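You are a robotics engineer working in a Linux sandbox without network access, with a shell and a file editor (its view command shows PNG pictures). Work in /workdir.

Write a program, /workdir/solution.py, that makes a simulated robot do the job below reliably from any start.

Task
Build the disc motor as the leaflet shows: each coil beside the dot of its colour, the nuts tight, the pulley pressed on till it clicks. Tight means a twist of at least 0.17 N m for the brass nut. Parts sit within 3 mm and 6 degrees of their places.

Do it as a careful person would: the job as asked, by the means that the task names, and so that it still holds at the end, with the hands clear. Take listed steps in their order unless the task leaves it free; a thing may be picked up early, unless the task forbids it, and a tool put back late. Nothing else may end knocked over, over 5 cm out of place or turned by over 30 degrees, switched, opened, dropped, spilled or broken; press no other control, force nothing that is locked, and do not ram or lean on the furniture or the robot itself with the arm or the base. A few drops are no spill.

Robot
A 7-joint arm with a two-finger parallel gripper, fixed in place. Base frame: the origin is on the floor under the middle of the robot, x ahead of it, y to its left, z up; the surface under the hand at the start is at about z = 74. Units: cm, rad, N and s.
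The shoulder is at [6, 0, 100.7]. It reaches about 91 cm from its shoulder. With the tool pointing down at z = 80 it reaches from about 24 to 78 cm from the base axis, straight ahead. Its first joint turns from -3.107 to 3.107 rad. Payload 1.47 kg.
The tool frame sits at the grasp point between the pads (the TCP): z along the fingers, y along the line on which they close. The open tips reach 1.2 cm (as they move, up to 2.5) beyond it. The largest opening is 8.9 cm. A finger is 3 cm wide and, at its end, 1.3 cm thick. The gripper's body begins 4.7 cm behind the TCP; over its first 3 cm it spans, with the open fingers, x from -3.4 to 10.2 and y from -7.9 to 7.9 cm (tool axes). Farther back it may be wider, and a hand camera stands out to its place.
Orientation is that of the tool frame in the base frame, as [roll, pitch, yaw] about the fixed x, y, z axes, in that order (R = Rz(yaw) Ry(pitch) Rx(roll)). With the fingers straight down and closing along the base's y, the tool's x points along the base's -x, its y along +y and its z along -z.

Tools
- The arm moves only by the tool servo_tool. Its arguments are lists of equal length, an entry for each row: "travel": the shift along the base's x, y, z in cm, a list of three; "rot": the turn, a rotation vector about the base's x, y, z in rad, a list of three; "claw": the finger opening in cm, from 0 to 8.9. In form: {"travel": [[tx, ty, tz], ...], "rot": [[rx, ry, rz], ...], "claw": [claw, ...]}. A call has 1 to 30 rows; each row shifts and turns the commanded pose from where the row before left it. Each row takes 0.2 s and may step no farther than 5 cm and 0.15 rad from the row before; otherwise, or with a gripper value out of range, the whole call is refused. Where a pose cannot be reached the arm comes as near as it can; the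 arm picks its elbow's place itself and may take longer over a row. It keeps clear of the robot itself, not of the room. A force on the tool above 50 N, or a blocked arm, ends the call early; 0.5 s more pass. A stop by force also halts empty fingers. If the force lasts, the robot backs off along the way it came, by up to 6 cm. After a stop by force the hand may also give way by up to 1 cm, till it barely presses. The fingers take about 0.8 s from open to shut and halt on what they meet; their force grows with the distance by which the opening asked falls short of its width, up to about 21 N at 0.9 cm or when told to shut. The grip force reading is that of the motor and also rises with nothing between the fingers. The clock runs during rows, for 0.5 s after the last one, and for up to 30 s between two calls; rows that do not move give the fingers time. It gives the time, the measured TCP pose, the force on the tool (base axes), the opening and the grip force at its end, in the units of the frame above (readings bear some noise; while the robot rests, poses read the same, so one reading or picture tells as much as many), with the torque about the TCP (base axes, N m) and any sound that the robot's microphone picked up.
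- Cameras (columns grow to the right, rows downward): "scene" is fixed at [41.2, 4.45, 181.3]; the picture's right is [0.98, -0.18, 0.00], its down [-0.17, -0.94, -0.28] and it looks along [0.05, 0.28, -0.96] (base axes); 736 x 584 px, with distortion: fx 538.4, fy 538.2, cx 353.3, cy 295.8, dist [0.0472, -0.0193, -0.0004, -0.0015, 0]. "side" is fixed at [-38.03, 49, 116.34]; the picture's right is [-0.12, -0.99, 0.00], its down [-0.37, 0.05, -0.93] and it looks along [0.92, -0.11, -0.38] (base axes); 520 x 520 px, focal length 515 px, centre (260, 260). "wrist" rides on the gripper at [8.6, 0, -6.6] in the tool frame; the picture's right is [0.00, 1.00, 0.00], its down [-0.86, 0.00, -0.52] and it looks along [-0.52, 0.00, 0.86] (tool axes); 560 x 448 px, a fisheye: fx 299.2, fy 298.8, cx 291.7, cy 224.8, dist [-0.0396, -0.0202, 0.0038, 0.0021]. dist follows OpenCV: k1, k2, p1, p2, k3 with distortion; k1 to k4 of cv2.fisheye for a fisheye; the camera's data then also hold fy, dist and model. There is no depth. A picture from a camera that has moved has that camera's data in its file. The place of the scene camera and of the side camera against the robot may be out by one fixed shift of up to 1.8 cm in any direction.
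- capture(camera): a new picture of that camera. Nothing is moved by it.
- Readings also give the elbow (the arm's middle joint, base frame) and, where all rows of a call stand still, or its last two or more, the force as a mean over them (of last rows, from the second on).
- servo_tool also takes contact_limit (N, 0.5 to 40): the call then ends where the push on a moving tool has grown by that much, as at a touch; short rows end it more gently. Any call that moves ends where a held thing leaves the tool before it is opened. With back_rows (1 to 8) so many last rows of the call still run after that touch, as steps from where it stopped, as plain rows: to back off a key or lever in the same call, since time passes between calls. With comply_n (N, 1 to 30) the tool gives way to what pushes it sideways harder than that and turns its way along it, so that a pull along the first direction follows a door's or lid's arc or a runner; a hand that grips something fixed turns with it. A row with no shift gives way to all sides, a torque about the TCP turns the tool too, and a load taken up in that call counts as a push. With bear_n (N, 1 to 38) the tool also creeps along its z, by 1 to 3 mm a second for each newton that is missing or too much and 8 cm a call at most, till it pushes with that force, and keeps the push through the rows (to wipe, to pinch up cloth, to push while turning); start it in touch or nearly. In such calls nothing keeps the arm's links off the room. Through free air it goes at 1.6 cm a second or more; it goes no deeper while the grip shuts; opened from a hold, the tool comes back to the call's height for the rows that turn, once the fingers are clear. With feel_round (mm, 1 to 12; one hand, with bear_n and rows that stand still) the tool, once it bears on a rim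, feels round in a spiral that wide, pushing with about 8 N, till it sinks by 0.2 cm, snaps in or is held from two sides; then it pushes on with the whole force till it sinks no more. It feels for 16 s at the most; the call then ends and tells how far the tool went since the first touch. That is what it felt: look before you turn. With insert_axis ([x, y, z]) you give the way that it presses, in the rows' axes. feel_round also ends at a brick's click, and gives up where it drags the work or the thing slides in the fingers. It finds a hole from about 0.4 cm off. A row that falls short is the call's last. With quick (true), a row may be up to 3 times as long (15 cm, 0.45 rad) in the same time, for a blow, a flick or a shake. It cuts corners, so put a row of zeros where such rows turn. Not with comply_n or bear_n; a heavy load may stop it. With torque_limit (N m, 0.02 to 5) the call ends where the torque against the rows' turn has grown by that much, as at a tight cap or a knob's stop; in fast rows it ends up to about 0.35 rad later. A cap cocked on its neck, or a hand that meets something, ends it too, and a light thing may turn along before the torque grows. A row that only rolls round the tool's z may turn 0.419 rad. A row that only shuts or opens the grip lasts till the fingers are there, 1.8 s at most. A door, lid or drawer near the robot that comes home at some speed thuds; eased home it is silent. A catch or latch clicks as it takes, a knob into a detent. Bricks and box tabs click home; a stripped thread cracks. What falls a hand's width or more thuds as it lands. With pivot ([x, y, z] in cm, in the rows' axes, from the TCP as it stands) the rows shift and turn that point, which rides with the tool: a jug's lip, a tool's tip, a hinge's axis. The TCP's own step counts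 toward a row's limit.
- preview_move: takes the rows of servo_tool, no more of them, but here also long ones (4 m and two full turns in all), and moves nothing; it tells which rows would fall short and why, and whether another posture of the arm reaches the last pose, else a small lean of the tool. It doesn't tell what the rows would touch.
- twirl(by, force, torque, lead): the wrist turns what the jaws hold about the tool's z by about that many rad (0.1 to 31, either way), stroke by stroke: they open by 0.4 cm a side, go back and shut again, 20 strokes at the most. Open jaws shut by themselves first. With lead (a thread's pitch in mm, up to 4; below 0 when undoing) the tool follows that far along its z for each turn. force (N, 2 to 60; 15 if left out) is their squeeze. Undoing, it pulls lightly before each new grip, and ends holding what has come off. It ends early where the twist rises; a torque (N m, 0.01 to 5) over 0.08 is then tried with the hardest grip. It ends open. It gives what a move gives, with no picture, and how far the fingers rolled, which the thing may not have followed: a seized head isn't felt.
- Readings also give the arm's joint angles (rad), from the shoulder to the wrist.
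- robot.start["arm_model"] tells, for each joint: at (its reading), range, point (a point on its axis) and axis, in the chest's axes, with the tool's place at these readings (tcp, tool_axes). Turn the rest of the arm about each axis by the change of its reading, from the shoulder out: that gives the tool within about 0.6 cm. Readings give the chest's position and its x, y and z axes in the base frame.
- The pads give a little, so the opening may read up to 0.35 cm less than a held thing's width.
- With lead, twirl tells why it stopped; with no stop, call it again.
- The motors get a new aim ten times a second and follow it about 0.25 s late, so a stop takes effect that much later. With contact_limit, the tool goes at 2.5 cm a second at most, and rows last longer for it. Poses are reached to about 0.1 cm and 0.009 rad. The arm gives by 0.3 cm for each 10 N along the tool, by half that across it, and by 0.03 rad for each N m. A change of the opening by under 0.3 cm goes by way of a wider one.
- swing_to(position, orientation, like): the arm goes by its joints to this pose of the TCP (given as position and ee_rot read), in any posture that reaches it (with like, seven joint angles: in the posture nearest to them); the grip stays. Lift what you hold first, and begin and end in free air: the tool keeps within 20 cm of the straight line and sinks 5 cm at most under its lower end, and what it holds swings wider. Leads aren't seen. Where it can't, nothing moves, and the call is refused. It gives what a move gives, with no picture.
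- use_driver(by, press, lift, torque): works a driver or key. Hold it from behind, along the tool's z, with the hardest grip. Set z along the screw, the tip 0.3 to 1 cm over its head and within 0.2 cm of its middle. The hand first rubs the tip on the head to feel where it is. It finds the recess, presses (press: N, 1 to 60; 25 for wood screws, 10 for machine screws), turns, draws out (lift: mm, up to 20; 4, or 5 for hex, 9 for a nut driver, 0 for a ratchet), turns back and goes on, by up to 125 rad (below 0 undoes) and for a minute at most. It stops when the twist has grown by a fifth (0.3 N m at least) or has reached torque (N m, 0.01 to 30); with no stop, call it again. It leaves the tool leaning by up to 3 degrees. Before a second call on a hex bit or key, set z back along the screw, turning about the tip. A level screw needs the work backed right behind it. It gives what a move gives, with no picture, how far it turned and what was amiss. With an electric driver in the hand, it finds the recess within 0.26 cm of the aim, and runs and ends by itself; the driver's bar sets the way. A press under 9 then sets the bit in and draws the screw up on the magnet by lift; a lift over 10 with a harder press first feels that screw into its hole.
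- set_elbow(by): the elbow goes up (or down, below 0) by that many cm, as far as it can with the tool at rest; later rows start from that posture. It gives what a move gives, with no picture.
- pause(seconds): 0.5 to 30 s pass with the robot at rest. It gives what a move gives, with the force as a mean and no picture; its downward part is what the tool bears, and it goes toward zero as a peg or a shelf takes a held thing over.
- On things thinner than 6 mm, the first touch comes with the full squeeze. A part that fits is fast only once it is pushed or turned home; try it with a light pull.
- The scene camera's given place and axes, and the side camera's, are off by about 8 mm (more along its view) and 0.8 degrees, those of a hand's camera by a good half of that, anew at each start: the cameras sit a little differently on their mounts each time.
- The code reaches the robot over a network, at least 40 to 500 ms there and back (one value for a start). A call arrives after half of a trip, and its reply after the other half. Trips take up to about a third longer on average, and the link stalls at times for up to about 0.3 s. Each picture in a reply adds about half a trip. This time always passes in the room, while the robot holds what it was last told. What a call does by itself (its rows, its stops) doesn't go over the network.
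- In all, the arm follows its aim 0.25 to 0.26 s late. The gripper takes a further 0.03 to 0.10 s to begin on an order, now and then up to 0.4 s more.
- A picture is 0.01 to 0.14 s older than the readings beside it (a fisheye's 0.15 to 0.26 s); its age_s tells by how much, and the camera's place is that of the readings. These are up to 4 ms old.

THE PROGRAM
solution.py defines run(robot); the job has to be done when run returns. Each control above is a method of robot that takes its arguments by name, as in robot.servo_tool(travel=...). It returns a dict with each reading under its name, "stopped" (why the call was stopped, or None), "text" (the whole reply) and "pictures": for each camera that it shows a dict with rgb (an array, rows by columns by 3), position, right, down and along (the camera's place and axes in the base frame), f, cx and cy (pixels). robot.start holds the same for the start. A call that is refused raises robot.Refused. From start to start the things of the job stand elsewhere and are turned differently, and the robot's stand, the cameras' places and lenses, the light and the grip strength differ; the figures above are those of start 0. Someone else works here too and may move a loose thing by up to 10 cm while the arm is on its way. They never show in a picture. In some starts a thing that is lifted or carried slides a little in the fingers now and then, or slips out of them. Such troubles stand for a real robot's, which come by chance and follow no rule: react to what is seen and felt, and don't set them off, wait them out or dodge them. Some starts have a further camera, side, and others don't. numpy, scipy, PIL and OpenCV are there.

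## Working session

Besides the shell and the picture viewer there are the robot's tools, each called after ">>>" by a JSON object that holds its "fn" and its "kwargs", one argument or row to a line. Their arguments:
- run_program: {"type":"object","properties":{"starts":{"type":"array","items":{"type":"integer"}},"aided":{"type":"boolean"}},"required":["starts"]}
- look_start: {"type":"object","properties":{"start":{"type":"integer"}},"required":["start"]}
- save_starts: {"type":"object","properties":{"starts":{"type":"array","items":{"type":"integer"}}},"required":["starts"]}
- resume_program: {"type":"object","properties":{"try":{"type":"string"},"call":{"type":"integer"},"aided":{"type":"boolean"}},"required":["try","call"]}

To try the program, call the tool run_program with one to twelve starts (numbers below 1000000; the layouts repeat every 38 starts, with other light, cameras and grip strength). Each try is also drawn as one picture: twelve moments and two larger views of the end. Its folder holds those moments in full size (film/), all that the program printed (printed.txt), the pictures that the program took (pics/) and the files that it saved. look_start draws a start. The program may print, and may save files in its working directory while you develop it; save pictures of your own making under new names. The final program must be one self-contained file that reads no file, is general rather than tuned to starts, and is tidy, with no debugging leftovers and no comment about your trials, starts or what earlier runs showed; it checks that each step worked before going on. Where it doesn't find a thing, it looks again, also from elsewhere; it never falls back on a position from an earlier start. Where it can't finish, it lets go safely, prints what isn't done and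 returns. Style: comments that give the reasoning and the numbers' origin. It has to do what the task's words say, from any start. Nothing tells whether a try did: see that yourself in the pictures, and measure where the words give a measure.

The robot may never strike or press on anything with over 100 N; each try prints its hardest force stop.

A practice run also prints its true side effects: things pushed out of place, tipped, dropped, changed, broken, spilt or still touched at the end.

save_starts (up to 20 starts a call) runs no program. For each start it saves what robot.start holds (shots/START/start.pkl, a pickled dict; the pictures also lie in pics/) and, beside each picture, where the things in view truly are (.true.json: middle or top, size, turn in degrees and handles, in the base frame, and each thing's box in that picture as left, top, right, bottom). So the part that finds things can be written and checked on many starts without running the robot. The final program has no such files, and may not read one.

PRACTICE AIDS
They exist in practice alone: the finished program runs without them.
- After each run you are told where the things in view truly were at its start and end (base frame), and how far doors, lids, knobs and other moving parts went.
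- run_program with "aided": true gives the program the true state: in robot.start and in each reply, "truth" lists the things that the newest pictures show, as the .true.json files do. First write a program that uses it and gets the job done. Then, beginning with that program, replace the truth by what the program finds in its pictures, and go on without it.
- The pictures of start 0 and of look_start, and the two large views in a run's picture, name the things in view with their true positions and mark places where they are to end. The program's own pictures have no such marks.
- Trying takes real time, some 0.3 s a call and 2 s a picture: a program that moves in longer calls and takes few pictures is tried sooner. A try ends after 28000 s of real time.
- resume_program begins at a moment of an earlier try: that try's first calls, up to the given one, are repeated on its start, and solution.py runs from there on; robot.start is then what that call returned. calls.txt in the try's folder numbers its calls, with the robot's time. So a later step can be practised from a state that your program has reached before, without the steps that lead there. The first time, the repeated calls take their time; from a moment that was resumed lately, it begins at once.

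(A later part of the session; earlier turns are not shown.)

```bash
cd /workdir; cat src/c_vision2.py
```

```text
# Spans of redness, blueness and brightness against the mat. Neutral grey has a redness near 0.11.
TONES = {
    'red': ((0.45, 9), (-0.4, 0.15), (-9, 9)),
    'yellow': ((-0.05, 0.5), (-9, -0.25), (-9, 9)),
    'blue': ((-9, 0.2), (0.17, 9), (-9, 9)),
    'copper': ((0.35, 9), (-9, -0.2), (-9, 9)),
    'green': ((-9, -0.05), (-9, -0.15), (-9, 9)),
    'brass': ((0.08, 0.5), (-9, -0.25), (-9, 9)),
    'bright brass': ((0.07, 0.45), (-0.8, 0), (-0.5, 9)),  # its top can glare almost white
    'grey': ((0.045, 0.25), (-0.13, 0.08), (-9, 9)),
    'black': ((-0.15, 0.3), (-0.2, 0.2), (-9, -0.4)),
    'teal': ((-0.6, -0.07), (-0.12, 0.12), (-9, 9)),
    'cream': ((0.08, 0.35), (-0.4, -0.06), (-0.2, 9)),
    'paper': ((0.07, 0.3), (-0.25, 0.02), (-0.1, 9)),
    'mat': ((-0.05, 0.05), (-0.05, 0.05), (-0.7, 9)),
}
COLOURS = ('red', 'yellow', 'blue')

# kind: tone and height of its broadest face, grid for the search, turn after which it looks alike
FACES = {
    'stator': ('grey', DECK, 0.6, 0), 'rack': ('cream', 1.15, 0.5, TAU / 2),
    'leaflet': ('paper', 2.5, 1.0, TAU), 'plate': ('teal', 0.4, 0.6, TAU / 3),
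    'rotor': ('grey', 0.7, 0.5, 0), 'coil': (None, 2.4, 0.25, 0), 'pulley': ('red', 1.6, 0.25, 0),
    'nut': ('bright brass', 1.95, 0.25, 0), 'bearing': ('grey', 1.2, 0.25, 0),
    'sleeve': ('black', 5.2, 0.2, 0), 'shaft': ('grey', 8.2, 0.2, 0),
}
# Edge scores that count as the real thing: about two thirds of what each gives in a clear view.
CONVINCING = {'stator': 0.3, 'rack': 0.4, 'leaflet': 0.3, 'plate': 0.22, 'rotor': 0.35, 'coil': 0.45,
              'pulley': 0.35, 'nut': 0.36, 'bearing': 0.27, 'sleeve': 0.33, 'shaft': 0.18}


def mat_tint(views):
    """The mat fills much of the views and is less red than floor, paper and metal."""
    values = np.vstack([tints(view.rgb[::4, ::4])[view.free[::4, ::4] > 0] for view in views])
    values = values[values[:, 2] > np.median(values[:, 2]) - 0.3, :2]
    mat = np.median(values[values[:, 0] < np.percentile(values[:, 0], 35)], 0)
    for _ in range(3):
        mat = np.median(values[np.abs(values - mat).max(1) < 0.04], 0)
    return mat


def share_of(images, views, points, doubt=0.02):
    """For each point, the mean of the views' images where they show it. Steep views count most;
    doubt is the weight of one more view that shows nothing."""
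    total, weights = 0.0, doubt
    for image, view in zip(images, views):
        pixels = view.project(points)
        steepness = (view.eye - points)[..., 2] / np.linalg.norm(view.eye - points, axis=-1)
        weight = sample(view.free, pixels) * steepness ** 3
        total, weights = total + weight * sample(image, pixels), weights + weight
    return (total / weights).astype(np.float32)


def tone_share(tone, views, points):
    return share_of([view.has_tone([tone]) for view in views], views, points)


def patch(thing, centre, radius, z):
    """Points on a small level circle of the thing."""
    return apply(thing.pose, np.array([[centre[0] + x, centre[1] + y, z]
                                       for x, y in around(radius, range(0, 360, 30))]))


def best_views(thing, views, count=4):
    middle = apply(thing.pose, [[0, 0, min(thing.shape.height, 5) / 2]])
    showing = [view for view in views if sample(view.free, view.project(middle))[0] > 0.5]
    return sorted(showing, key=lambda view: np.linalg.norm(view.eye - middle))[:count]


def blobs(kind, tone, views, centre, span, count):
    """Likely poses near centre: where the kind's outline is filled by its tone, and the rim isn't."""
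    _, height, step, period = FACES[kind]
    shape = SHAPES[kind]

    def grid(half):
        axis = np.arange(-int(half / step), int(half / step) + 1) * step
        return np.stack(np.meshgrid(axis, axis, [0]), -1)[:, :, 0]

    places, near = grid(span) + centre, grid(shape.radius + 2)
    heights = (0.4, height / 2, height) if kind == 'sleeve' else (height,)
    share = np.prod([tone_share(tone, views, places + z * UP) for z in heights], 0)
    turns = np.arange(0, period, 1.5 / shape.radius) if period else [0]
    x, y, r = shape.solids[np.abs(shape.solids[:, 4] - height) < 0.3, :3].T[:, :, None, None]
    responses = []
    for turn in turns:
        own = apply(make_pose(turn=-turn * UP), near)
        out = (np.hypot(own[..., 0] - x, own[..., 1] - y) - r).min(0)
        inside, rim = out < 0, (out > 0.3) & (out < 0.3 + 3 * step)
        responses.append(cv2.filter2D(share, -1, inside / inside.sum() - 0.8 * rim / rim.sum()))
        if kind == 'leaflet':  # it is set up to be read from the robot's side
            responses[-1] *= places @ heading(turn + TAU / 4) > 0.6 * np.hypot(places[..., 0], places[..., 1])
    best = np.max(responses, 0)
    poses = []
    while len(poses) < count and best.max() > 0.15:
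        at = np.unravel_index(best.argmax(), best.shape)
        poses.append(make_pose(places[at], turns[np.argmax([r[at] for r in responses])] * UP))
        best[np.linalg.norm(places - places[at], axis=2) < np.clip(shape.radius, 1.5, 8)] = 0
    return poses


def settle(thing, views, others, span):
    """Search within span of the thing's supposed place, fit it there and return its edge score."""
    turned = thing.shape.radius > 8
    slide(thing, views, others, span, max(0.1, span / 8))
    if turned:
        spin(thing, views, others, np.linspace(-1.2, 1.2, 13) / thing.shape.radius)
    return fit(thing, views, others, LEVEL_AND_YAW if turned else LEVEL)


def find_stator(views, table):
    """The stator, roughly: a grey disc, turned so that its green terminal block is in place."""
    found = []
    for pose in blobs('stator', 'grey', views, table * UP, 100, 4):
        stator = Thing('stator', pose)
        turns = np.arange(0, TAU, 0.05)
        block = np.array([[x, y, 2.8] for x in np.linspace(-2, 2, 9) for y in (-7.4, -8.0, -8.6)])
        points = np.array([apply(nudged(pose, [0, 0, 0, 0, 0, turn]), block) for turn in turns])
        green = tone_share('green', views, points).mean(1)
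        stator.pose = nudged(pose, [0, 0, 0, 0, 0, np.angle((green ** 3 * np.exp(1j * turns)).sum())])
        showing = best_views(stator, views, 1)
        if showing:
            slide(stator, showing, (), 2.5, 0.25)
            spin(stator, showing, (), np.linspace(-0.3, 0.3, 21))
            score = settle(stator, showing, (), 1.0)
            found.append((score + green.max(), stator))
    return max(found, key=lambda f: f[0])[1] if found else None


def find(kind, colour, views, centre, others):
    """The things of this kind that stand within 80 cm of centre, apart from the others; best first."""
    poses = blobs(kind, colour or FACES[kind][0], views, centre, 80, 40)
    if kind == 'shaft':  # its sides mirror the mat, so its holes in the rack are tried as well
        poses += [make_pose(apply(rack.pose, [x, 0, 0.1])) for rack in others if rack.kind == 'rack'
                  for x in RACK_HOLES]
    candidates = []
    for pose in poses:
        thing = Thing(kind, pose, colour)
        showing = best_views(thing, views)
        on_mat = showing and tone_share('mat', showing, patch(thing, (0, 0), thing.shape.radius + 3, 0)).mean() > 0.15
        if on_mat and np.hypot(*thing.position[:2]) < 105 and not overlaps(thing, others):
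            thing.score = settle(thing, showing, others, 3 * FACES[kind][2])
            candidates.append(thing)
    found = []
    for thing in sorted(candidates, key=lambda thing: -thing.score):
        if thing.score > CONVINCING[kind] and not overlaps(thing, [*others, *found]):
            found.append(thing)
    log('find', kind, colour, [round(t.score, 2) for t in found], [round(t.score, 2) for t in candidates if t not in found and t.score > 0.15])  #DBG
    return found


def still_there(thing, views, others):
    seen = Thing(thing.kind, thing.pose)
    score = settle(seen, best_views(seen, views), others, 0.4)
    return score > CONVINCING[thing.kind] and np.linalg.norm(seen.position - thing.position) < 0.35


def overlaps(thing, others):
    """Whether the thing's middle lies within something else; only the shaft belongs in the rack."""
    for other in others:
        if other is not thing and (thing.kind, other.kind) != ('shaft', 'rack'):
            x, y, r = other.shape.solids[:, :3].T
            middle = other.local(thing.position)
            if (np.hypot(middle[0] - x, middle[1] - y) < r + 0.5).any():
                return True
    return False



# ---------------------------------------------------------------- finding what has fallen

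def tones_of(kind, colour):
    return {'coil': (colour, 'copper'), 'nut': ('brass',), 'bearing': ('grey', 'black'),
            'rotor': ('grey', 'black')}.get(kind, FACES[kind][:1])


def traces(kind, colour, view, others):
    """From 0 to 1, how much each pixel newly speaks for the part. Its tone counts half where a
    known thing has it too. Steel on the motor's steel shows only by edges that nothing explains."""
    tones = tones_of(kind, colour)
    alike = [other for other in others if set(tones) & set(tones_of(other.kind, other.colour))]
    if 'grey' not in tones:
        return view.has_tone(tones) * view.news * (1 - view.cover(alike) / 2)
    known = view.cover([Thing('relief', other.pose) if other.kind == 'stator' else other for other in others])
    density = 3 * cv2.GaussianBlur(view.sharp * view.free * (1 - known), (0, 0), 4)
    return np.clip(density, view.has_tone(tones) * (1 - view.cover(others)), 1) * view.news


def peaks(places, strength, spacing, count):
    """The strongest local maxima as (strength, place), no closer together than spacing."""
    found, strength = [], strength * (strength == maximum_filter(strength, 3))
    while len(found) < count and strength.max() > 0.01:
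        found.append((strength.max(), places.reshape(-1, 3)[strength.argmax()]))
        strength[np.linalg.norm(places - found[-1][1], axis=-1) < spacing] = 0
    return found


def unclaimed(places, things, margin):
    """1 for the places that lie outside all of the things."""
    result = np.ones(places.shape[:-1], np.float32)
    for thing in things:
        near = np.hypot(*np.moveaxis(places - thing.position, -1, 0)[:2]) < thing.shape.radius + margin
        local = thing.local(places[near])
        x, y, r, bottom, top = thing.shape.solids.T[:, :, None]
        inside = ((np.hypot(local[:, 0] - x, local[:, 1] - y) < r + margin)
                  & (local[:, 2] > bottom - margin) & (local[:, 2] < top + margin))
        result[near] *= ~inside.any(0)
    return result


def spots_on_bench(kind, colour, views, centre, others, count):
    """Where something of this part's size covers the mat that none of the others accounts for."""
    shape, step = SHAPES[kind], 0.4
    axis = np.arange(-70, 70, step)
    places = (lattice(axis, axis, [min(shape.radius, shape.height / 2)]) + centre).reshape(len(axis), -1, 3)
    free = unclaimed(places, others, 0.6)
    covered = share_of([(1 - view.has_tone(['mat'])) * view.news for view in views], views, places) ** 2 * free
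    toned = share_of([traces(kind, colour, view, others) for view in views], views, places)
    strength = cv2.GaussianBlur(covered * (1 + toned) / 2, (0, 0), 0.4 * shape.extent / step)
    reach = int((shape.extent + 3) / step)
    rim = np.hypot(*np.mgrid[-reach:reach + 1, -reach:reach + 1]) * step - shape.extent - 2
    rim = np.abs(rim) < 1
    return peaks(places, strength - cv2.filter2D(covered, -1, rim / rim.sum()), 2 * shape.extent, count)


def tone_in_space(kind, colour, views, foot, span, others):
    """Places in the free space over a point of the bench, and how much of a lump of this part's
    size and tone the views show there."""
    shape, step = SHAPES[kind], 0.4
    axis = np.arange(-span, span, step)
    places = (lattice(axis, axis, np.arange(0.4, 12, step)) + foot).reshape(len(axis), len(axis), -1, 3)
    share = share_of([traces(kind, colour, view, others) for view in views], views, places, doubt=0.2)
    return places, gaussian_filter(share ** 3 * unclaimed(places, others, 0.2), 0.4 * shape.extent / step)


def attitudes(kind, resting):
    """The ways a part may be tipped, 15 degrees apart; on the open bench it stands or lies flat."""
    widest = 3 if SHAPES[kind].radius > 5 else 6 if kind in TWO_ENDED else 12
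    for steps in range(0, widest + 1, 6 if resting else 1):
        lean = steps * TAU / 24
        for way in np.linspace(0, TAU, int(23.9 * np.sin(lean)) + 1, endpoint=False):
            for turn in np.arange(0, TAU / 3, 0.15) if kind == 'plate' else [0]:
                yield make_pose(turn=lean * heading(way)) @ make_pose(turn=turn * UP)


def contrast(thing, views):
    """By how much the part's tone fills its outline more than a band round it, from -1 to 1."""
    result = []
    for view in views:
        inside = view.silhouette(thing)
        band = cv2.dilate(inside, np.ones((15, 15), np.uint8)) - inside
        tone = view.has_tone(tones_of(thing.kind, thing.colour))
        result.append(np.subtract(*[(tone * view.free * mask).sum() / ((view.free * mask).sum() + 20)
                                    for mask in (inside, band)]))
    return np.mean(result)


def convincing(thing, views, others):
    """Edges and colour make up for each other: bare steel has weak edges on the mat, which it
    mirrors, and no contrast on the steel of the motor. There, many clear edges have to do."""
    return (thing.score > 0.2 and thing.score / CONVINCING[thing.kind] + 2 * contrast(thing, views) > 2.1
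            or thing.score > 1.5 * CONVINCING[thing.kind] and evidence(thing, views, others)[0] > 30 * len(views))


def locate(kind, colour, centre, views, others, table, guesses):
    """The part near centre, in the attitude that best explains the edges and the colours.
    The guesses are poses that are tried besides those that the search brings up."""
    shape = SHAPES[kind]
    room = cKDTree(np.vstack([other.skin for other in others])).query(centre)[0]
    resting = room > shape.extent and centre[2] < table + 3
    others = [other for other in others if np.linalg.norm(other.middle - centre) < other.shape.extent + 10]
    # A pixel speaks for the part if it has its tone, unless all round it has that tone too.
    tones = [view.has_tone(tones_of(kind, colour)) for view in views]
    votes = [cv2.GaussianBlur(view.free * (tone - np.maximum(cv2.blur(tone, (99, 99)), 0.5)), (0, 0), 1.5)
             for tone, view in zip(tones, views)]
    trust = 100 if 'grey' in tones_of(kind, colour) else 400  # bare steel mirrors the mat in places
    # A body's mean silhouette is a quarter of its surface.
    area = sum(TAU * r * (r + top - bottom) for _, _, r, bottom, top in shape.solids) / 4

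    def best_shift(pose, span, step):
        thing, axis = Thing(kind, pose, colour), np.arange(-span, span + step / 2, step)
        gap = thing.skin[:, 2].min() - table
        if resting:
            thing.pose, shifts = nudged(pose, [0, 0, -gap, 0, 0, 0]), lattice(axis, axis, [0])
        else:  # the centre may be anywhere along a long part
            along = np.linspace(-1, 1, 9) * min(span, 1.2) * max(1, shape.height / 2.5)
            shifts = lattice(axis, axis, along) @ pose[:3, :3].T
            shifts = shifts[shifts[:, 2] >= min(-gap - 0.2, shifts[:, 2].max())]
        merit = evidence(thing, views, others, shifts, coarse=True)
        for vote, view in zip(votes, views):
            inside = cv2.findNonZero(view.silhouette(thing))
            if inside is not None:
                moved = view.project(thing.middle + shifts) - view.project(thing.middle)
                size = len(inside) / area * (np.linalg.norm(view.eye - centre) / view.lens[0]) ** 2
                merit += trust * size * sample(vote, inside[::len(inside) // 150 + 1, 0] + moved[:, None]).mean(1)
        return merit.max(), make_pose(shifts[merit.argmax()]) @ thing.pose

    def best_poses(pose, turns, span, step):
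        tries = [best_shift(pose @ make_pose(shape.middle) @ turn @ make_pose(-shape.middle), span, step)
                 for turn in turns]
        return [pose for _, pose in sorted(tries, key=lambda pair: -pair[0])]

    found = [Thing(kind, pose, colour) for pose in guesses if np.linalg.norm(apply(pose, shape.middle) - centre) < 5]
    grid = (max(2, 0.4 * shape.height), 0.2) if resting else (3 if kind == 'rotor' else 1.2, 0.3)
    for pose in best_poses(make_pose(centre - shape.middle), attitudes(kind, resting), *grid)[:5]:
        for angles, span in ((np.linspace(-0.14, 0.14, 5), 0.45), (np.linspace(-0.035, 0.035, 3), 0.2)):
            turns = [make_pose(turn=turn) for turn in lattice(angles, angles, angles if kind == 'plate' else [0])]
            pose = best_poses(pose, turns, span, span / 3)[0]
        found.append(Thing(kind, pose, colour))

    def merit(thing):
        thing.score = fit(thing, views, others, ANY_WAY)
        return evidence(thing, views, others)[0] + 0.3 * trust * len(views) * contrast(thing, views)

    thing = max(found, key=merit)
    if kind in ('nut', 'pulley', 'shaft'):
        thing = max((thing, thing.flipped()), key=merit)
    log('locate', kind, centre, 'rest' * int(resting), [(round(t.score, 2), int(evidence(t, views, others)[0]), round(contrast(t, views), 2), int(np.degrees(lean_of(t.pose)))) for t in [thing] + found[-5:-2]], thing.middle, thing.pose[:3, 2])  #DBG
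    if kind in TWO_ENDED and thing.pose[2, 2] < 0:
        thing = thing.flipped()
    if lean_of(thing.pose) < 0.15 and abs(thing.position[2] - table) < 0.3:
        thing.pose = make_pose([*thing.position[:2], table], yaw_of(thing.pose) * UP)
    thing.score = fit(thing, views, others, LEVEL_AND_YAW, (1.5,))
    return thing
```

```bash
cd /workdir; cat src/d_arm.py; sed -n 1,250p src/e_job.py
```

```text
# ---------------------------------------------------------------- the arm

# An aim is the array [x, y, z, yaw, tilt]. yaw is the side of the hand on which the camera
# stands; a tilt above 0 swings the fingers up toward that side. The fingers always close level.

# Link lengths, from the robot's arm_model.
SHOULDER = np.array([6.0, 0.0, 100.7])
UPPER_ARM, FOREARM, WRIST_OFFSET, HAND_LENGTH = 29.77, 35.12, 7.6, 24.68
STRETCH = UPPER_ARM + FOREARM - 0.9  # kept in hand, as a straight elbow steers badly
ROLL_LIMIT = 2.85                    # the last joint ends at 3.1 rad
OPEN = 8.9
BENCH_HEIGHT = 74.0                  # as given; the calibration measures it

# Palm, camera, flange and wrist (offset to any side) as x, y and z spans in the tool frame.
BODY = [((-3.8, 3.8), (-6.6, 6.6), (-16, -5.2)), ((3, 10.3), (-2.6, 2.6), (-13, -4.7)),
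        ((-7, 7), (-6, 6), (-30, -12)), ((-12, 12), (-12, 12), (-30, -20.5))]
# The tilts at which camera and wrist just clear the bench. They are a right angle apart, so a
# lying part gripped at one of them stands at the other.
STEEPEST = (-0.55, 1.02)


class Trouble(Exception):
    """A step didn't work out; the bench has to be looked over before the next try."""


def bearing_of(point):
    return np.arctan2(point[1] - SHOULDER[1], point[0] - SHOULDER[0])


def range_of(point):
    return np.hypot(point[0] - SHOULDER[0], point[1] - SHOULDER[1])


def polar_aim(bearing, distance, z, yaw, tilt):
    return np.array([*(SHOULDER + distance * heading(bearing))[:2], z, yaw, tilt])


def hand_pose(aim):
    pose = make_pose(aim[:3])
    pose[:3, :3] = Rotation.from_euler('xyz', [np.pi, -aim[4], aim[3]]).as_matrix()
    return pose


def raised(aim, by):
    return aim + [0, 0, by, 0, 0]


def overhead(aim):
    """Above everything on the bench, the leaflet included, and not too close to the shoulder."""
    distance = max(range_of(aim), 30 + 22 * np.sin(aim[4]))
    return within_reach(polar_aim(bearing_of(aim), distance, max(aim[2], 103), *aim[3:]))


def squared(aim):
    """The aim, turned into the plane of the arm."""
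    return np.array([*aim[:3], bearing_of(aim), aim[4]])


def folded(aim):
    """Whether the wrist is bent past straight, as steep tilts need."""
    return aim[4] > 0.55 and upright_posture(aim)[5] < -0.15


def wrist_distance(aim):
    """From the shoulder to the wrist joint, with the wrist's offset turned toward the shoulder."""
    axis = hand_pose(aim)[:3, 2]
    flange = aim[:3] - HAND_LENGTH * axis - SHOULDER
    along = flange @ axis
    return np.hypot(along, np.linalg.norm(flange - along * axis) - WRIST_OFFSET)


def reachable(aim, slack=0.0):
    """Not too far, too near or by the robot's body; a steep tilt only roughly in the arm's plane."""
    sideways = abs(aim[3] - bearing_of(aim)) > (0.6 if aim[4] > 0.55 else 1.3 if aim[4] < -0.3 else np.pi)
    return (17 < wrist_distance(aim) < STRETCH + slack and abs(bearing_of(aim)) < 2.15
            and upright_posture(aim)[5] > -1.5 and not sideways)


def within_reach(aim):
    """The aim, drawn in toward the shoulder as far as needed."""
    while wrist_distance(aim) > STRETCH + 0.3 and range_of(aim) > 30:
        aim = polar_aim(bearing_of(aim), range_of(aim) - 0.3, *aim[2:])
    return aim


def upright_posture(aim):
    """Joint angles with the elbow straight above the line to the hand, which leaves the last
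    joint its whole range. The two constants are the bends built into upper arm and forearm."""
    bearing, axis = bearing_of(aim), hand_pose(aim)[:3, 2]
    pitch = np.arctan2(axis @ heading(bearing), -axis[2])
    out = range_of(aim) - HAND_LENGTH * np.sin(pitch) - WRIST_OFFSET * np.cos(pitch)
    up = aim[2] - SHOULDER[2] + HAND_LENGTH * np.cos(pitch) - WRIST_OFFSET * np.sin(pitch)
    span = np.clip(np.hypot(out, up), 10, STRETCH)
    elbow = np.arccos((span ** 2 - UPPER_ARM ** 2 - FOREARM ** 2) / (2 * UPPER_ARM * FOREARM))
    upper = np.arctan2(out, up) - np.arccos((UPPER_ARM ** 2 + span ** 2 - FOREARM ** 2) / (2 * UPPER_ARM * span))
    second, fourth = upper - 0.1773, elbow + 0.1773 + 0.2226
    return [bearing, second, 0.0, fourth, 0.0, np.pi - pitch - second - fourth, bearing - aim[3]]


def path(start, end, step):
    """Aims from start to end, on an arc round the shoulder, no more than step or 0.14 rad apart."""
    a, b = ([bearing_of(aim), range_of(aim), *aim[2:]] for aim in (start, end))
    length = np.linalg.norm([(b[0] - a[0]) * max(a[1], b[1]), b[1] - a[1], b[2] - a[2]])
    count = int(max(length / step, np.hypot(b[3] - a[3], b[4] - a[4]) / 0.14)) + 1
    return [polar_aim(*values) for values in np.linspace(a, b, count + 1)[1:]]


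def clearance(aim, boxes, points):
    """The least distance from the points to boxes that ride on the hand; below 0 in overlap."""
    hand = hand_pose(aim)
    local = ((points - hand[:3, 3]) @ hand[:3, :3]).astype(np.float32)
    local = local[(np.abs(local[:, :2]) < 15).all(1) & (local[:, 2] < 12)]
    boxes = np.array(boxes, np.float32)
    out = np.maximum(boxes[:, None, :, 0] - local, local - boxes[:, None, :, 1])
    return (np.linalg.norm(np.maximum(out, 0), axis=2) + np.minimum(out.max(2), 0)).min(initial=5)


def lowest(aim, boxes):
    """The height of the boxes' lowest corner."""
    return aim[2] + (np.array(boxes) * hand_pose(aim)[2, :3, None]).min(2).sum(1).min()


class Arm:
    """Keeps the commanded aim, as servo_tool takes only steps from the last one."""

    def __init__(self, robot):
        self.robot = robot
        self.claw = OPEN
        self.mount, self.mat = MOUNT, None
        self.aim = None
        self.sounds = ''
        self.note(robot.start)

    def note(self, reply):
        self.reply, self.gap = reply, reply['finger_gap']
        self.sounds += str(reply.get('heard') or '')
        self.hand = make_pose(reply['position'])
        self.hand[:3, :3] = Rotation.from_euler('xyz', reply['ee_rot']).as_matrix()
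        if self.aim is not None: log('   ', reply['clock'], self.hand[:3, 3], 'e', self.hand[:3, 3] - self.aim[:3], (Rotation.from_matrix(self.hand[:3, :3] @ hand_pose(self.aim)[:3, :3].T).as_rotvec() * 100).round(1), 'F', np.array(reply['force']), 'g', self.gap, 'f', reply['finger_force'], 'q', np.array(reply['joint angles'])[[2, 4, 5, 6]], (reply['stopped'] or '')[:110], reply.get('heard', ''))  #DBG
        return reply

    def catch_up(self, rough_yaw=None):
        """After a call that ended early or steered itself, the aim is where the hand now is.
        A rough yaw, or else the last joint, tells which whole turn the hand is in."""
        position = self.hand[:3, 3]
        if rough_yaw is None:
            rough_yaw = bearing_of(position) - self.reply['joint angles'][6]
        self.aim = np.array([*position, rough_yaw + wrap(yaw_of(self.hand) - rough_yaw),
                             np.arctan2(self.hand[2, 0], -self.hand[2, 2])])

    @property
    def contorted(self):
        """At steep tilts the servo may turn the wrist over; undoing that takes a wide sweep."""
        return abs(self.reply['joint angles'][4]) > 1.3

    @property
    def stray(self):
        """How far the hand may stray while a swing puts the posture right. The joints' geometry
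        gives 1.3 cm for 0.6 rad of the upper arm's twist and 3.2 cm for 0.8 rad."""
        angles = self.reply['joint angles']
        return 5 * max(abs(angles[2]), abs(angles[4]) / 2) ** 2

    def swing(self, aim):
        """Go to the aim by the joints. This also sets the posture and wipes out summed errors."""
        orientation = Rotation.from_matrix(hand_pose(aim)[:3, :3]).as_euler('xyz')
        reply = self.robot.swing_to(position=aim[:3].tolist(), orientation=orientation.tolist(),
                                    like=[float(angle) for angle in upright_posture(aim)])
        self.aim = aim
        if self.note(reply)['stopped']:
            self.catch_up()
            raise Trouble(reply['stopped'])

    def swing_over(self, goal):
        """Rise, and swing in the arm's plane to high above the goal. A swing that changes the
        tilt by much would sag, and be refused."""
        self.move(overhead(self.aim))
        start, end = ([bearing_of(aim), range_of(aim), aim[4]] for aim in (self.aim, goal))
        for bearing, distance, tilt in np.linspace(start, end, int(abs(end[2] - start[2]) / 0.55) + 2)[1:]:
            aim = overhead(polar_aim(bearing, distance, 0, bearing, tilt))
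            if not self.try_swing(aim):
                self.move(aim)

    def try_swing(self, aim):
        try:
            self.swing(aim)
        except self.robot.Refused:
            log('REFUSED', aim)  #DBG
            return False
        return True

    def rows(self, aims, **options):
        """Run through the aims, one row each; tells why that ended early, if it did."""
        for first in range(0, len(aims), 30):
            part = [self.aim, *aims[first:first + 30]]
            poses = [hand_pose(aim) for aim in part]
            pairs = list(zip(poses, poses[1:]))
            reply = self.robot.servo_tool(
                travel=[(b[:3, 3] - a[:3, 3]).tolist() for a, b in pairs],
                rot=[Rotation.from_matrix(b[:3, :3] @ a[:3, :3].T).as_rotvec().tolist() for a, b in pairs],
                claw=[self.claw] * len(pairs), **options)
            self.aim = part[-1]
            stopped = self.note(reply)['stopped'] or ('out of reach' in reply['text'] and 'out of reach')
            if stopped:
                if stopped == 'out of reach': log('SHORT', [l for l in reply['text'].split('\n') if 'out of' in l])  #DBG
                self.catch_up(part[np.argmin([np.abs(pose - self.hand).sum() for pose in poses])][3])
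                return stopped
        return None

    def move(self, *aims, step=3.0, **options):
        starts = (self.aim, *aims)
        return self.rows([aim for a, b in zip(starts, aims) for aim in path(a, b, step)], **options)

    def roll_to(self, yaw, sink=0.0, **options):
        """Sink, then turn upright about the tool's own axis; such rows may turn by 0.419 rad."""
        first = np.array([*self.aim[:2], self.aim[2] - sink, self.aim[3], 0])
        return self.rows(list(np.linspace(first, [*first[:3], yaw, 0], int(abs(yaw - first[3]) / 0.417) + 2)), **options)

    def grip(self, opening):
        self.claw = opening
        self.rows([self.aim])

    def look(self):
        """A picture lags the readings by up to 0.26 s, so the arm has to come to rest first."""
        self.note(self.robot.pause(seconds=0.5))
        picture = self.robot.capture(camera='wrist')['pictures']['wrist']
        view = View(picture, self.hand[:3, 3], self.gap, self.mount)
        if self.mat is not None:
            view.set_mat(self.mat)
        self.looks = getattr(self, 'looks', 0) + 1; log('look', self.looks)  #DBG
        job = self.job; pickle.dump(dict(pic={k: v for k, v in picture.items() if k != 'rgb'}, tcp=self.hand[:3, 3], gap=self.gap, mount=self.mount, mat=self.mat, things=[(t.kind, t.pose, t.colour) for t in (job.things() if job.stator else [])], held=job.held and (job.held.kind, job.grasp, job.held.colour)), DUMP); DUMP.flush()  #DBG
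        return view

    def look_from(self, aims):
        """A view from each of the aims that the arm can get to."""
        return [self.look() for aim in aims if self.try_swing(aim)]


# ---------------------------------------------------------------- the job

# width: where the part is gripped. tips: height of the finger tips above its foot, which keeps
# them off whatever stands round its seat. span: the stretch of its axis that has this width.
# slack: a lean from which it falls back on its foot, about half of that at which it topples.
Grip = namedtuple('Grip', 'width tips span slack')
GRIPS = {'bearing': Grip(2.8, 0.65, (0.1, 1.1), 0.6), 'coil': Grip(3.2, 1.35, (0.1, 2.3), 0.5),
         'shaft': Grip(1.2, 6.1, (4.5, 7.0), 0), 'rotor': Grip(2.8, 1.0, (1.1, 2.1), 0),
         'sleeve': Grip(1.6, 3.2, (2.8, 4.8), 0), 'plate': Grip(4.0, 0.6, (0.65, 1.25), 0),
         'nut': Grip(2.5, 0.9, (0.9, 1.9), 0.25), 'pulley': Grip(3.4, 0.3, (0.1, 1.5), 0.6)}
# A way to grip a part; plain if the hand is upright on an upright part, as most seats need it.
Plan = namedtuple('Plan', 'merit room aim width opening plain')

ROLLS = np.linspace(-ROLL_LIMIT, ROLL_LIMIT, 39)
TRIES = 8  # for each part
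STROKE, PITCH, THREAD = 5.4, 0.1, 8.3  # one turn of the wrist; the studs' pitch; where a nut bites


class Seat:
    """A part's place on the stator; entry is the height at which its foot first meets anything."""

    def __init__(self, name, kind, place, height, entry):
        self.name, self.kind, self.place, self.height, self.entry = name, kind, place, height, entry
        self.colour, self.done = None, False


def leaflet_steps():
    """The seats in the leaflet's order. Heights are above the stator's foot."""
    middle, shaft_top, stud_top = (0, 0), 10.1, 9.0
    return [Seat('lower bearing', 'bearing', middle, DECK, 2.35),
            *[Seat('coil', 'coil', pole, DECK, 4.3) for pole in POLES],
            Seat('shaft', 'shaft', middle, 1.9, 3.0),
            Seat('rotor', 'rotor', middle, 4.55, shaft_top),
            *[Seat('sleeve', 'sleeve', stud, DECK, stud_top) for stud in STUDS],
            Seat('bearing plate', 'plate', middle, 7.0, shaft_top),
            Seat('upper bearing', 'bearing', middle, 7.4, shaft_top),
            *[Seat('nut', 'nut', stud, 7.7, stud_top) for stud in STUDS],
            Seat('pulley', 'pulley', middle, 8.9, shaft_top)]


def aim_with(tool_point, point, yaw, tilt):
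    """The aim that brings a point of the hand to a point of the room."""
    return np.array([*(point - hand_pose([0, 0, 0, yaw, tilt])[:3, :3] @ tool_point), yaw, tilt])


def way_to_rest(kind, axis):
    """For a held part with this axis (tool frame): the least lean at which the hand can put it
    down (upright, lying or on its head), and the hand's tilt for that, as mild as may be."""
    if abs(axis[1]) > 0.7:  # held by its ends
        return TAU / 4, 0.0
    for lean in (0, TAU / 4, -TAU / 4, np.pi):
        exact = wrap(np.arctan2(axis[0], -axis[2]) + lean)
        slack = min(GRIPS[kind].slack, 0.25 if lean else 1)
        tilt = np.clip(np.clip(exact, STEEPEST[0], 0.6), exact - slack, exact + slack)
        if STEEPEST[0] - 0.1 < tilt < STEEPEST[1] + 0.15:
            return abs(lean), tilt


def upright_plans(thing, points, rolls, tilts):
    """Grasps from above. A tilted hand reaches farther, but pinches with its fingers' low corners."""
    width, tips, *_ = GRIPS[thing.kind]
    for tilt, roll in lattice(tilts, rolls):
        yaw, ahead = bearing_of(thing.position) + roll, max(0.4, 1.5 - 2.2 * tilt)
        height = tips if thing.kind == 'plate' else max(0.3, tips - ahead * np.tan(tilt))
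        corner = thing.position - ahead * heading(yaw) + height * UP
        aim = aim_with([-1.5, 0, finger_tip(width)], corner, yaw, tilt)
        if reachable(aim) and reachable(raised(aim, 4)):
            for spare in (1.4, 0.7):
                room = clearance(aim, finger_boxes(width + spare) + BODY, points)
                merit = 4 * min(room, 0.4) + min(room, 1.5) + 0.4 * spare - 0.1 * abs(roll)
                yield Plan(merit - (1.5 + tilt) * (tilt > 0), room, aim, width, width + spare, tilt == 0)


def awkward_plans(thing, points, table):
    """Grasps of a fallen or hemmed-in part. The fingers close level, so they must close across
    its axis, or along it if it lies flat. Grasps that can bring it nearer to upright rank first."""
    shape, axis, bearing = thing.shape, thing.pose[:3, 2], bearing_of(thing.middle)
    width, _, span, _ = GRIPS[thing.kind]
    line = apply(thing.pose, np.outer(np.linspace(*span, 9), UP))
    along = np.arctan2(axis[1], axis[0]) - bearing
    rolls = ROLLS[1::3] if abs(axis[2]) > 0.99 else wrap(along + np.array([0, np.pi]))
    ways = [(roll, width, line) for roll in rolls]
    if abs(axis[2]) < 0.1 and shape.height < 6:
        ends = thing.middle + np.outer(np.linspace(-0.6, 0.6, 9), UP)
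        ways += [(wrap(along + side), shape.height, ends) for side in (-TAU / 4, TAU / 4)]
    points, tilts = np.vstack([points, thing.skin]), (*STEEPEST, -0.4, -0.2, 0, 0.25, 0.5, 0.65, 0.82)
    for (roll, width, line), tilt in product(ways, tilts):
        axes, tip = hand_pose([0, 0, 0, bearing + roll, tilt])[:3, :3], finger_tip(width)
        lean, last_tilt = way_to_rest(thing.kind, axis @ axes)
        progress = lean < lean_of(thing.pose) - 0.7
        last_height = -((thing.skin - line[4]) @ axes @ hand_pose([0, 0, 0, 0, last_tilt])[2, :3]).min()
        for x in np.arange(-2.0, 2.1, 0.2):
            # The fingers' low corners must clear the bench now, and when the part is put down.
            deepest = min((height - 0.12 - 1.55 * abs(np.sin(t)) - x * np.sin(t)) / np.cos(t)
                          for height, t in ((line[4, 2] - table, tilt), (last_height, last_tilt)))
            for depth, spare in product({min(deepest, 1.4), min(deepest, 0.4)}, (1.4, 0.7)):
                held = (line - line[4]) @ axes + [x, 0, tip - depth]
                cover = (np.mean((np.abs(held[:, 0]) < 1.4) & (held[:, 2] < tip - 0.1))
                         * np.linalg.norm(line[8] - line[0]))
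                aim = aim_with(held[4], line[4], bearing + roll, tilt)
                if (abs(roll) < ROLL_LIMIT and cover > 0.4 and lowest(aim, BODY) > table + 0.5
                        and reachable(aim) and reachable(raised(aim, 4))):
                    room = clearance(aim, finger_boxes(width + spare) + BODY, points)
                    merit = (30 * min(room, 0.08) + 7 * min(room, 0.25) + min(room, 0.7)
                             + min(cover, 1.2) + min(1.5 - abs(x), depth, 0.7)
                             + 2.5 * progress - 0.5 * (width != GRIPS[thing.kind].width)
                             - 0.1 * abs(roll) - 0.7 * max(abs(tilt), abs(last_tilt)) ** 2)
                    yield Plan(merit, room, aim, width, width + spare, False)


class Job:
    def __init__(self, robot):
        self.arm = Arm(robot)
        self.arm.job = self  #DBG
        self.seats = leaflet_steps()
        self.stator = None
        self.fixtures, self.loose = [], []
        # The part in the hand, its pose in the hand's frame and the fingers' gap on it.
        self.held = self.grasp = self.width = None
        self.bench = None  # an outline that is known to lie on the bench
        self.first_views = []
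        # For getting a part back: where the hand lost it, and the places and grasps tried in vain.
        self.last_seen, self.searched, self.fumbled = self.arm.hand[:3, 3], [], []
        # The scene camera is pointed at the work, which tells where to look. Its axis is followed
        # down to the bench's given height.
        scene = robot.start['pictures']['scene']
        eye, along = np.array(scene['position']), np.array(scene['along'])
        self.facing = bearing_of(eye + along * (BENCH_HEIGHT - eye[2]) / along[2])

    @property
    def table(self):
        return self.stator.position[2]

    def seat_position(self, seat, height):
        return apply(self.stator.pose, [*seat.place, height])

    def seated(self, seat):
        return Thing(seat.kind, self.stator.pose @ make_pose([*seat.place, seat.height]), seat.colour)

    def motor(self):
        return [self.stator, *[self.seated(seat) for seat in self.seats if seat.done]]

    def things(self, but=None):
        return [thing for thing in (*self.motor(), *self.fixtures, *self.loose) if thing is not but]

    def obstacles(self, but=None):
        """Points on all that is in the way. The hand comes from above, so overhangs reach down."""
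        overhangs = [part.skin - depth * UP for part in self.motor()[1:] if part.shape.radius > 5
                     for depth in (1.5, 3.0)]
        return np.vstack([thing.skin for thing in self.things(but)] + overhangs)

    # ------------------------------------------------------------ moving about

    def travel(self, goal):
        """Up, across and down, as low as what stands on the way allows."""
        arm, points = self.arm, self.obstacles()
        boxes = finger_boxes(max(arm.claw, arm.gap)) + BODY
        if self.held:
            skin = apply(self.grasp, self.held.shape.skin)
            boxes.append(np.transpose([skin.min(0), skin.max(0)]))

        def clear(aim, margin=1.0):
            return lowest(aim, boxes) > self.table + margin and clearance(aim, boxes, points) > margin

        def across(first, last, step):
            return [within_reach(aim) for aim in path(first, last, step)]

        def crossing(start, end):
            for z in np.arange(min(start[2], end[2], 105), 106, 0.75):
                first, last = (within_reach(raised(aim, max(0, z - aim[2]))) for aim in (start, end))
                if clear(first) and clear(last) and all(map(clear, across(first, last, 1.5))):
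                    break
            return first, last

        def go(first, last):
            # The servo cuts corners by what it covers in its 0.25 s lag, so they get a row of rest.
            stopped = arm.rows(path(arm.aim, first, 2.0) + [first] + across(first, last, 3.0))
            self.check_grip()
            if stopped not in (None, 'out of reach'):
                raise Trouble(f'the arm was stopped on its way ({stopped})')

        log('travel', goal)  #DBG
        if self.held and DROPS.get(self.step): self.drop_test(*crossing(arm.aim, goal))  #DBG
        if arm.contorted or folded(arm.aim) or folded(goal):
            # Passing through straight, the servo would turn the wrist over.
            go(*crossing(arm.aim, squared(arm.aim)))
            arm.swing_over(goal)
            first, last = crossing(squared(goal), goal)
            go(first, last)
        else:
            first, last = crossing(arm.aim, goal)
            go(first, last)
            # On a long way the servo lets the elbow wander; a swing puts the posture right.
            if abs(last[4] * np.sin(last[3] - bearing_of(last))) < 0.1:
                top = last
                while top[2] < 103 and not clear(top, min(0.6 + arm.stray, 4.9)):
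                    top = within_reach(raised(top, 0.75))
                if top is not last:
                    arm.move(top)
                arm.try_swing(top)
        stopped = np.abs(goal - arm.aim).max() > 0.1 and arm.move(last, goal, step=1.5)
        self.check_grip()
        if stopped:
            raise Trouble(f'the arm was stopped on its way ({stopped})')

    def drop_test(self, first, last):  #DBG
        arm = self.arm; share = DROPS[self.step].pop(0); way = path(first, last, 3.5); k = max(1, int(round(share * len(way))))  #DBG
        if share < 0: return  #DBG
        arm.rows(path(arm.aim, first, 2.0) + [first] + way[:k]); arm.claw = arm.gap + 1.5  #DBG
        arm.rows((way[k:k + 2] + [way[min(k + 1, len(way) - 1)]] * 4)[:4]); self.held = None; raise Trouble('TEST DROP')  #DBG

    def withdraw(self):
        """Straight up to above everything, and open."""
        arm = self.arm
        if arm.aim is None:  # the starting posture is not one that aims describe
            arm.note(arm.robot.servo_tool(travel=[[0, 0, max(0, 106 - arm.hand[2, 3]) / 8]] * 8,
                                          rot=[[0, 0, 0]] * 8, claw=[OPEN] * 8))
        else:
            arm.swing_over(arm.aim * [1, 1, 1, 1, 0])
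            arm.grip(OPEN)

    # ------------------------------------------------------------ looking over the bench

    def fan(self, shift):
        """Views straight down from two arcs; the fingers hide different strips in each."""
        self.withdraw()
        # Beyond 1.9 rad the arm would meet the robot's own body.
        bearings = np.linspace(*np.clip(self.facing + shift + np.array([-1.3, 1.3]), -1.9, 1.9), 11)
        if bearing_of(self.arm.hand[:3, 3]) > self.facing:
            bearings = bearings[::-1]
        # 0.543 rad is the camera's own slant.
        views = self.arm.look_from([polar_aim(bearing, (60, 38)[i % 2], 103, bearing, 0.543)
                                    for i, bearing in enumerate(bearings)])
        if len(views) < 3:
            raise Trouble('the arm could not get over the bench')
        return views

    def views_round(self, point):
        """Close views from above and from three sides, well clear of all that is known."""
        views, boxes, points = [], finger_boxes(OPEN) + BODY, self.obstacles()
        self.arm.grip(OPEN)
        for roll, tilt in ((-2.0, 0), (0, 0), (0, 0.5), (2.0, 0)):
            aim = within_reach(aim_with([0, 0, 10.5], point, bearing_of(point) + roll, tilt))
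            while clearance(aim, boxes, points) < 4:
                aim = within_reach(raised(aim, 1))
            if reachable(aim, slack=0.3):
                self.travel(aim)
                views.append(self.arm.look())
```

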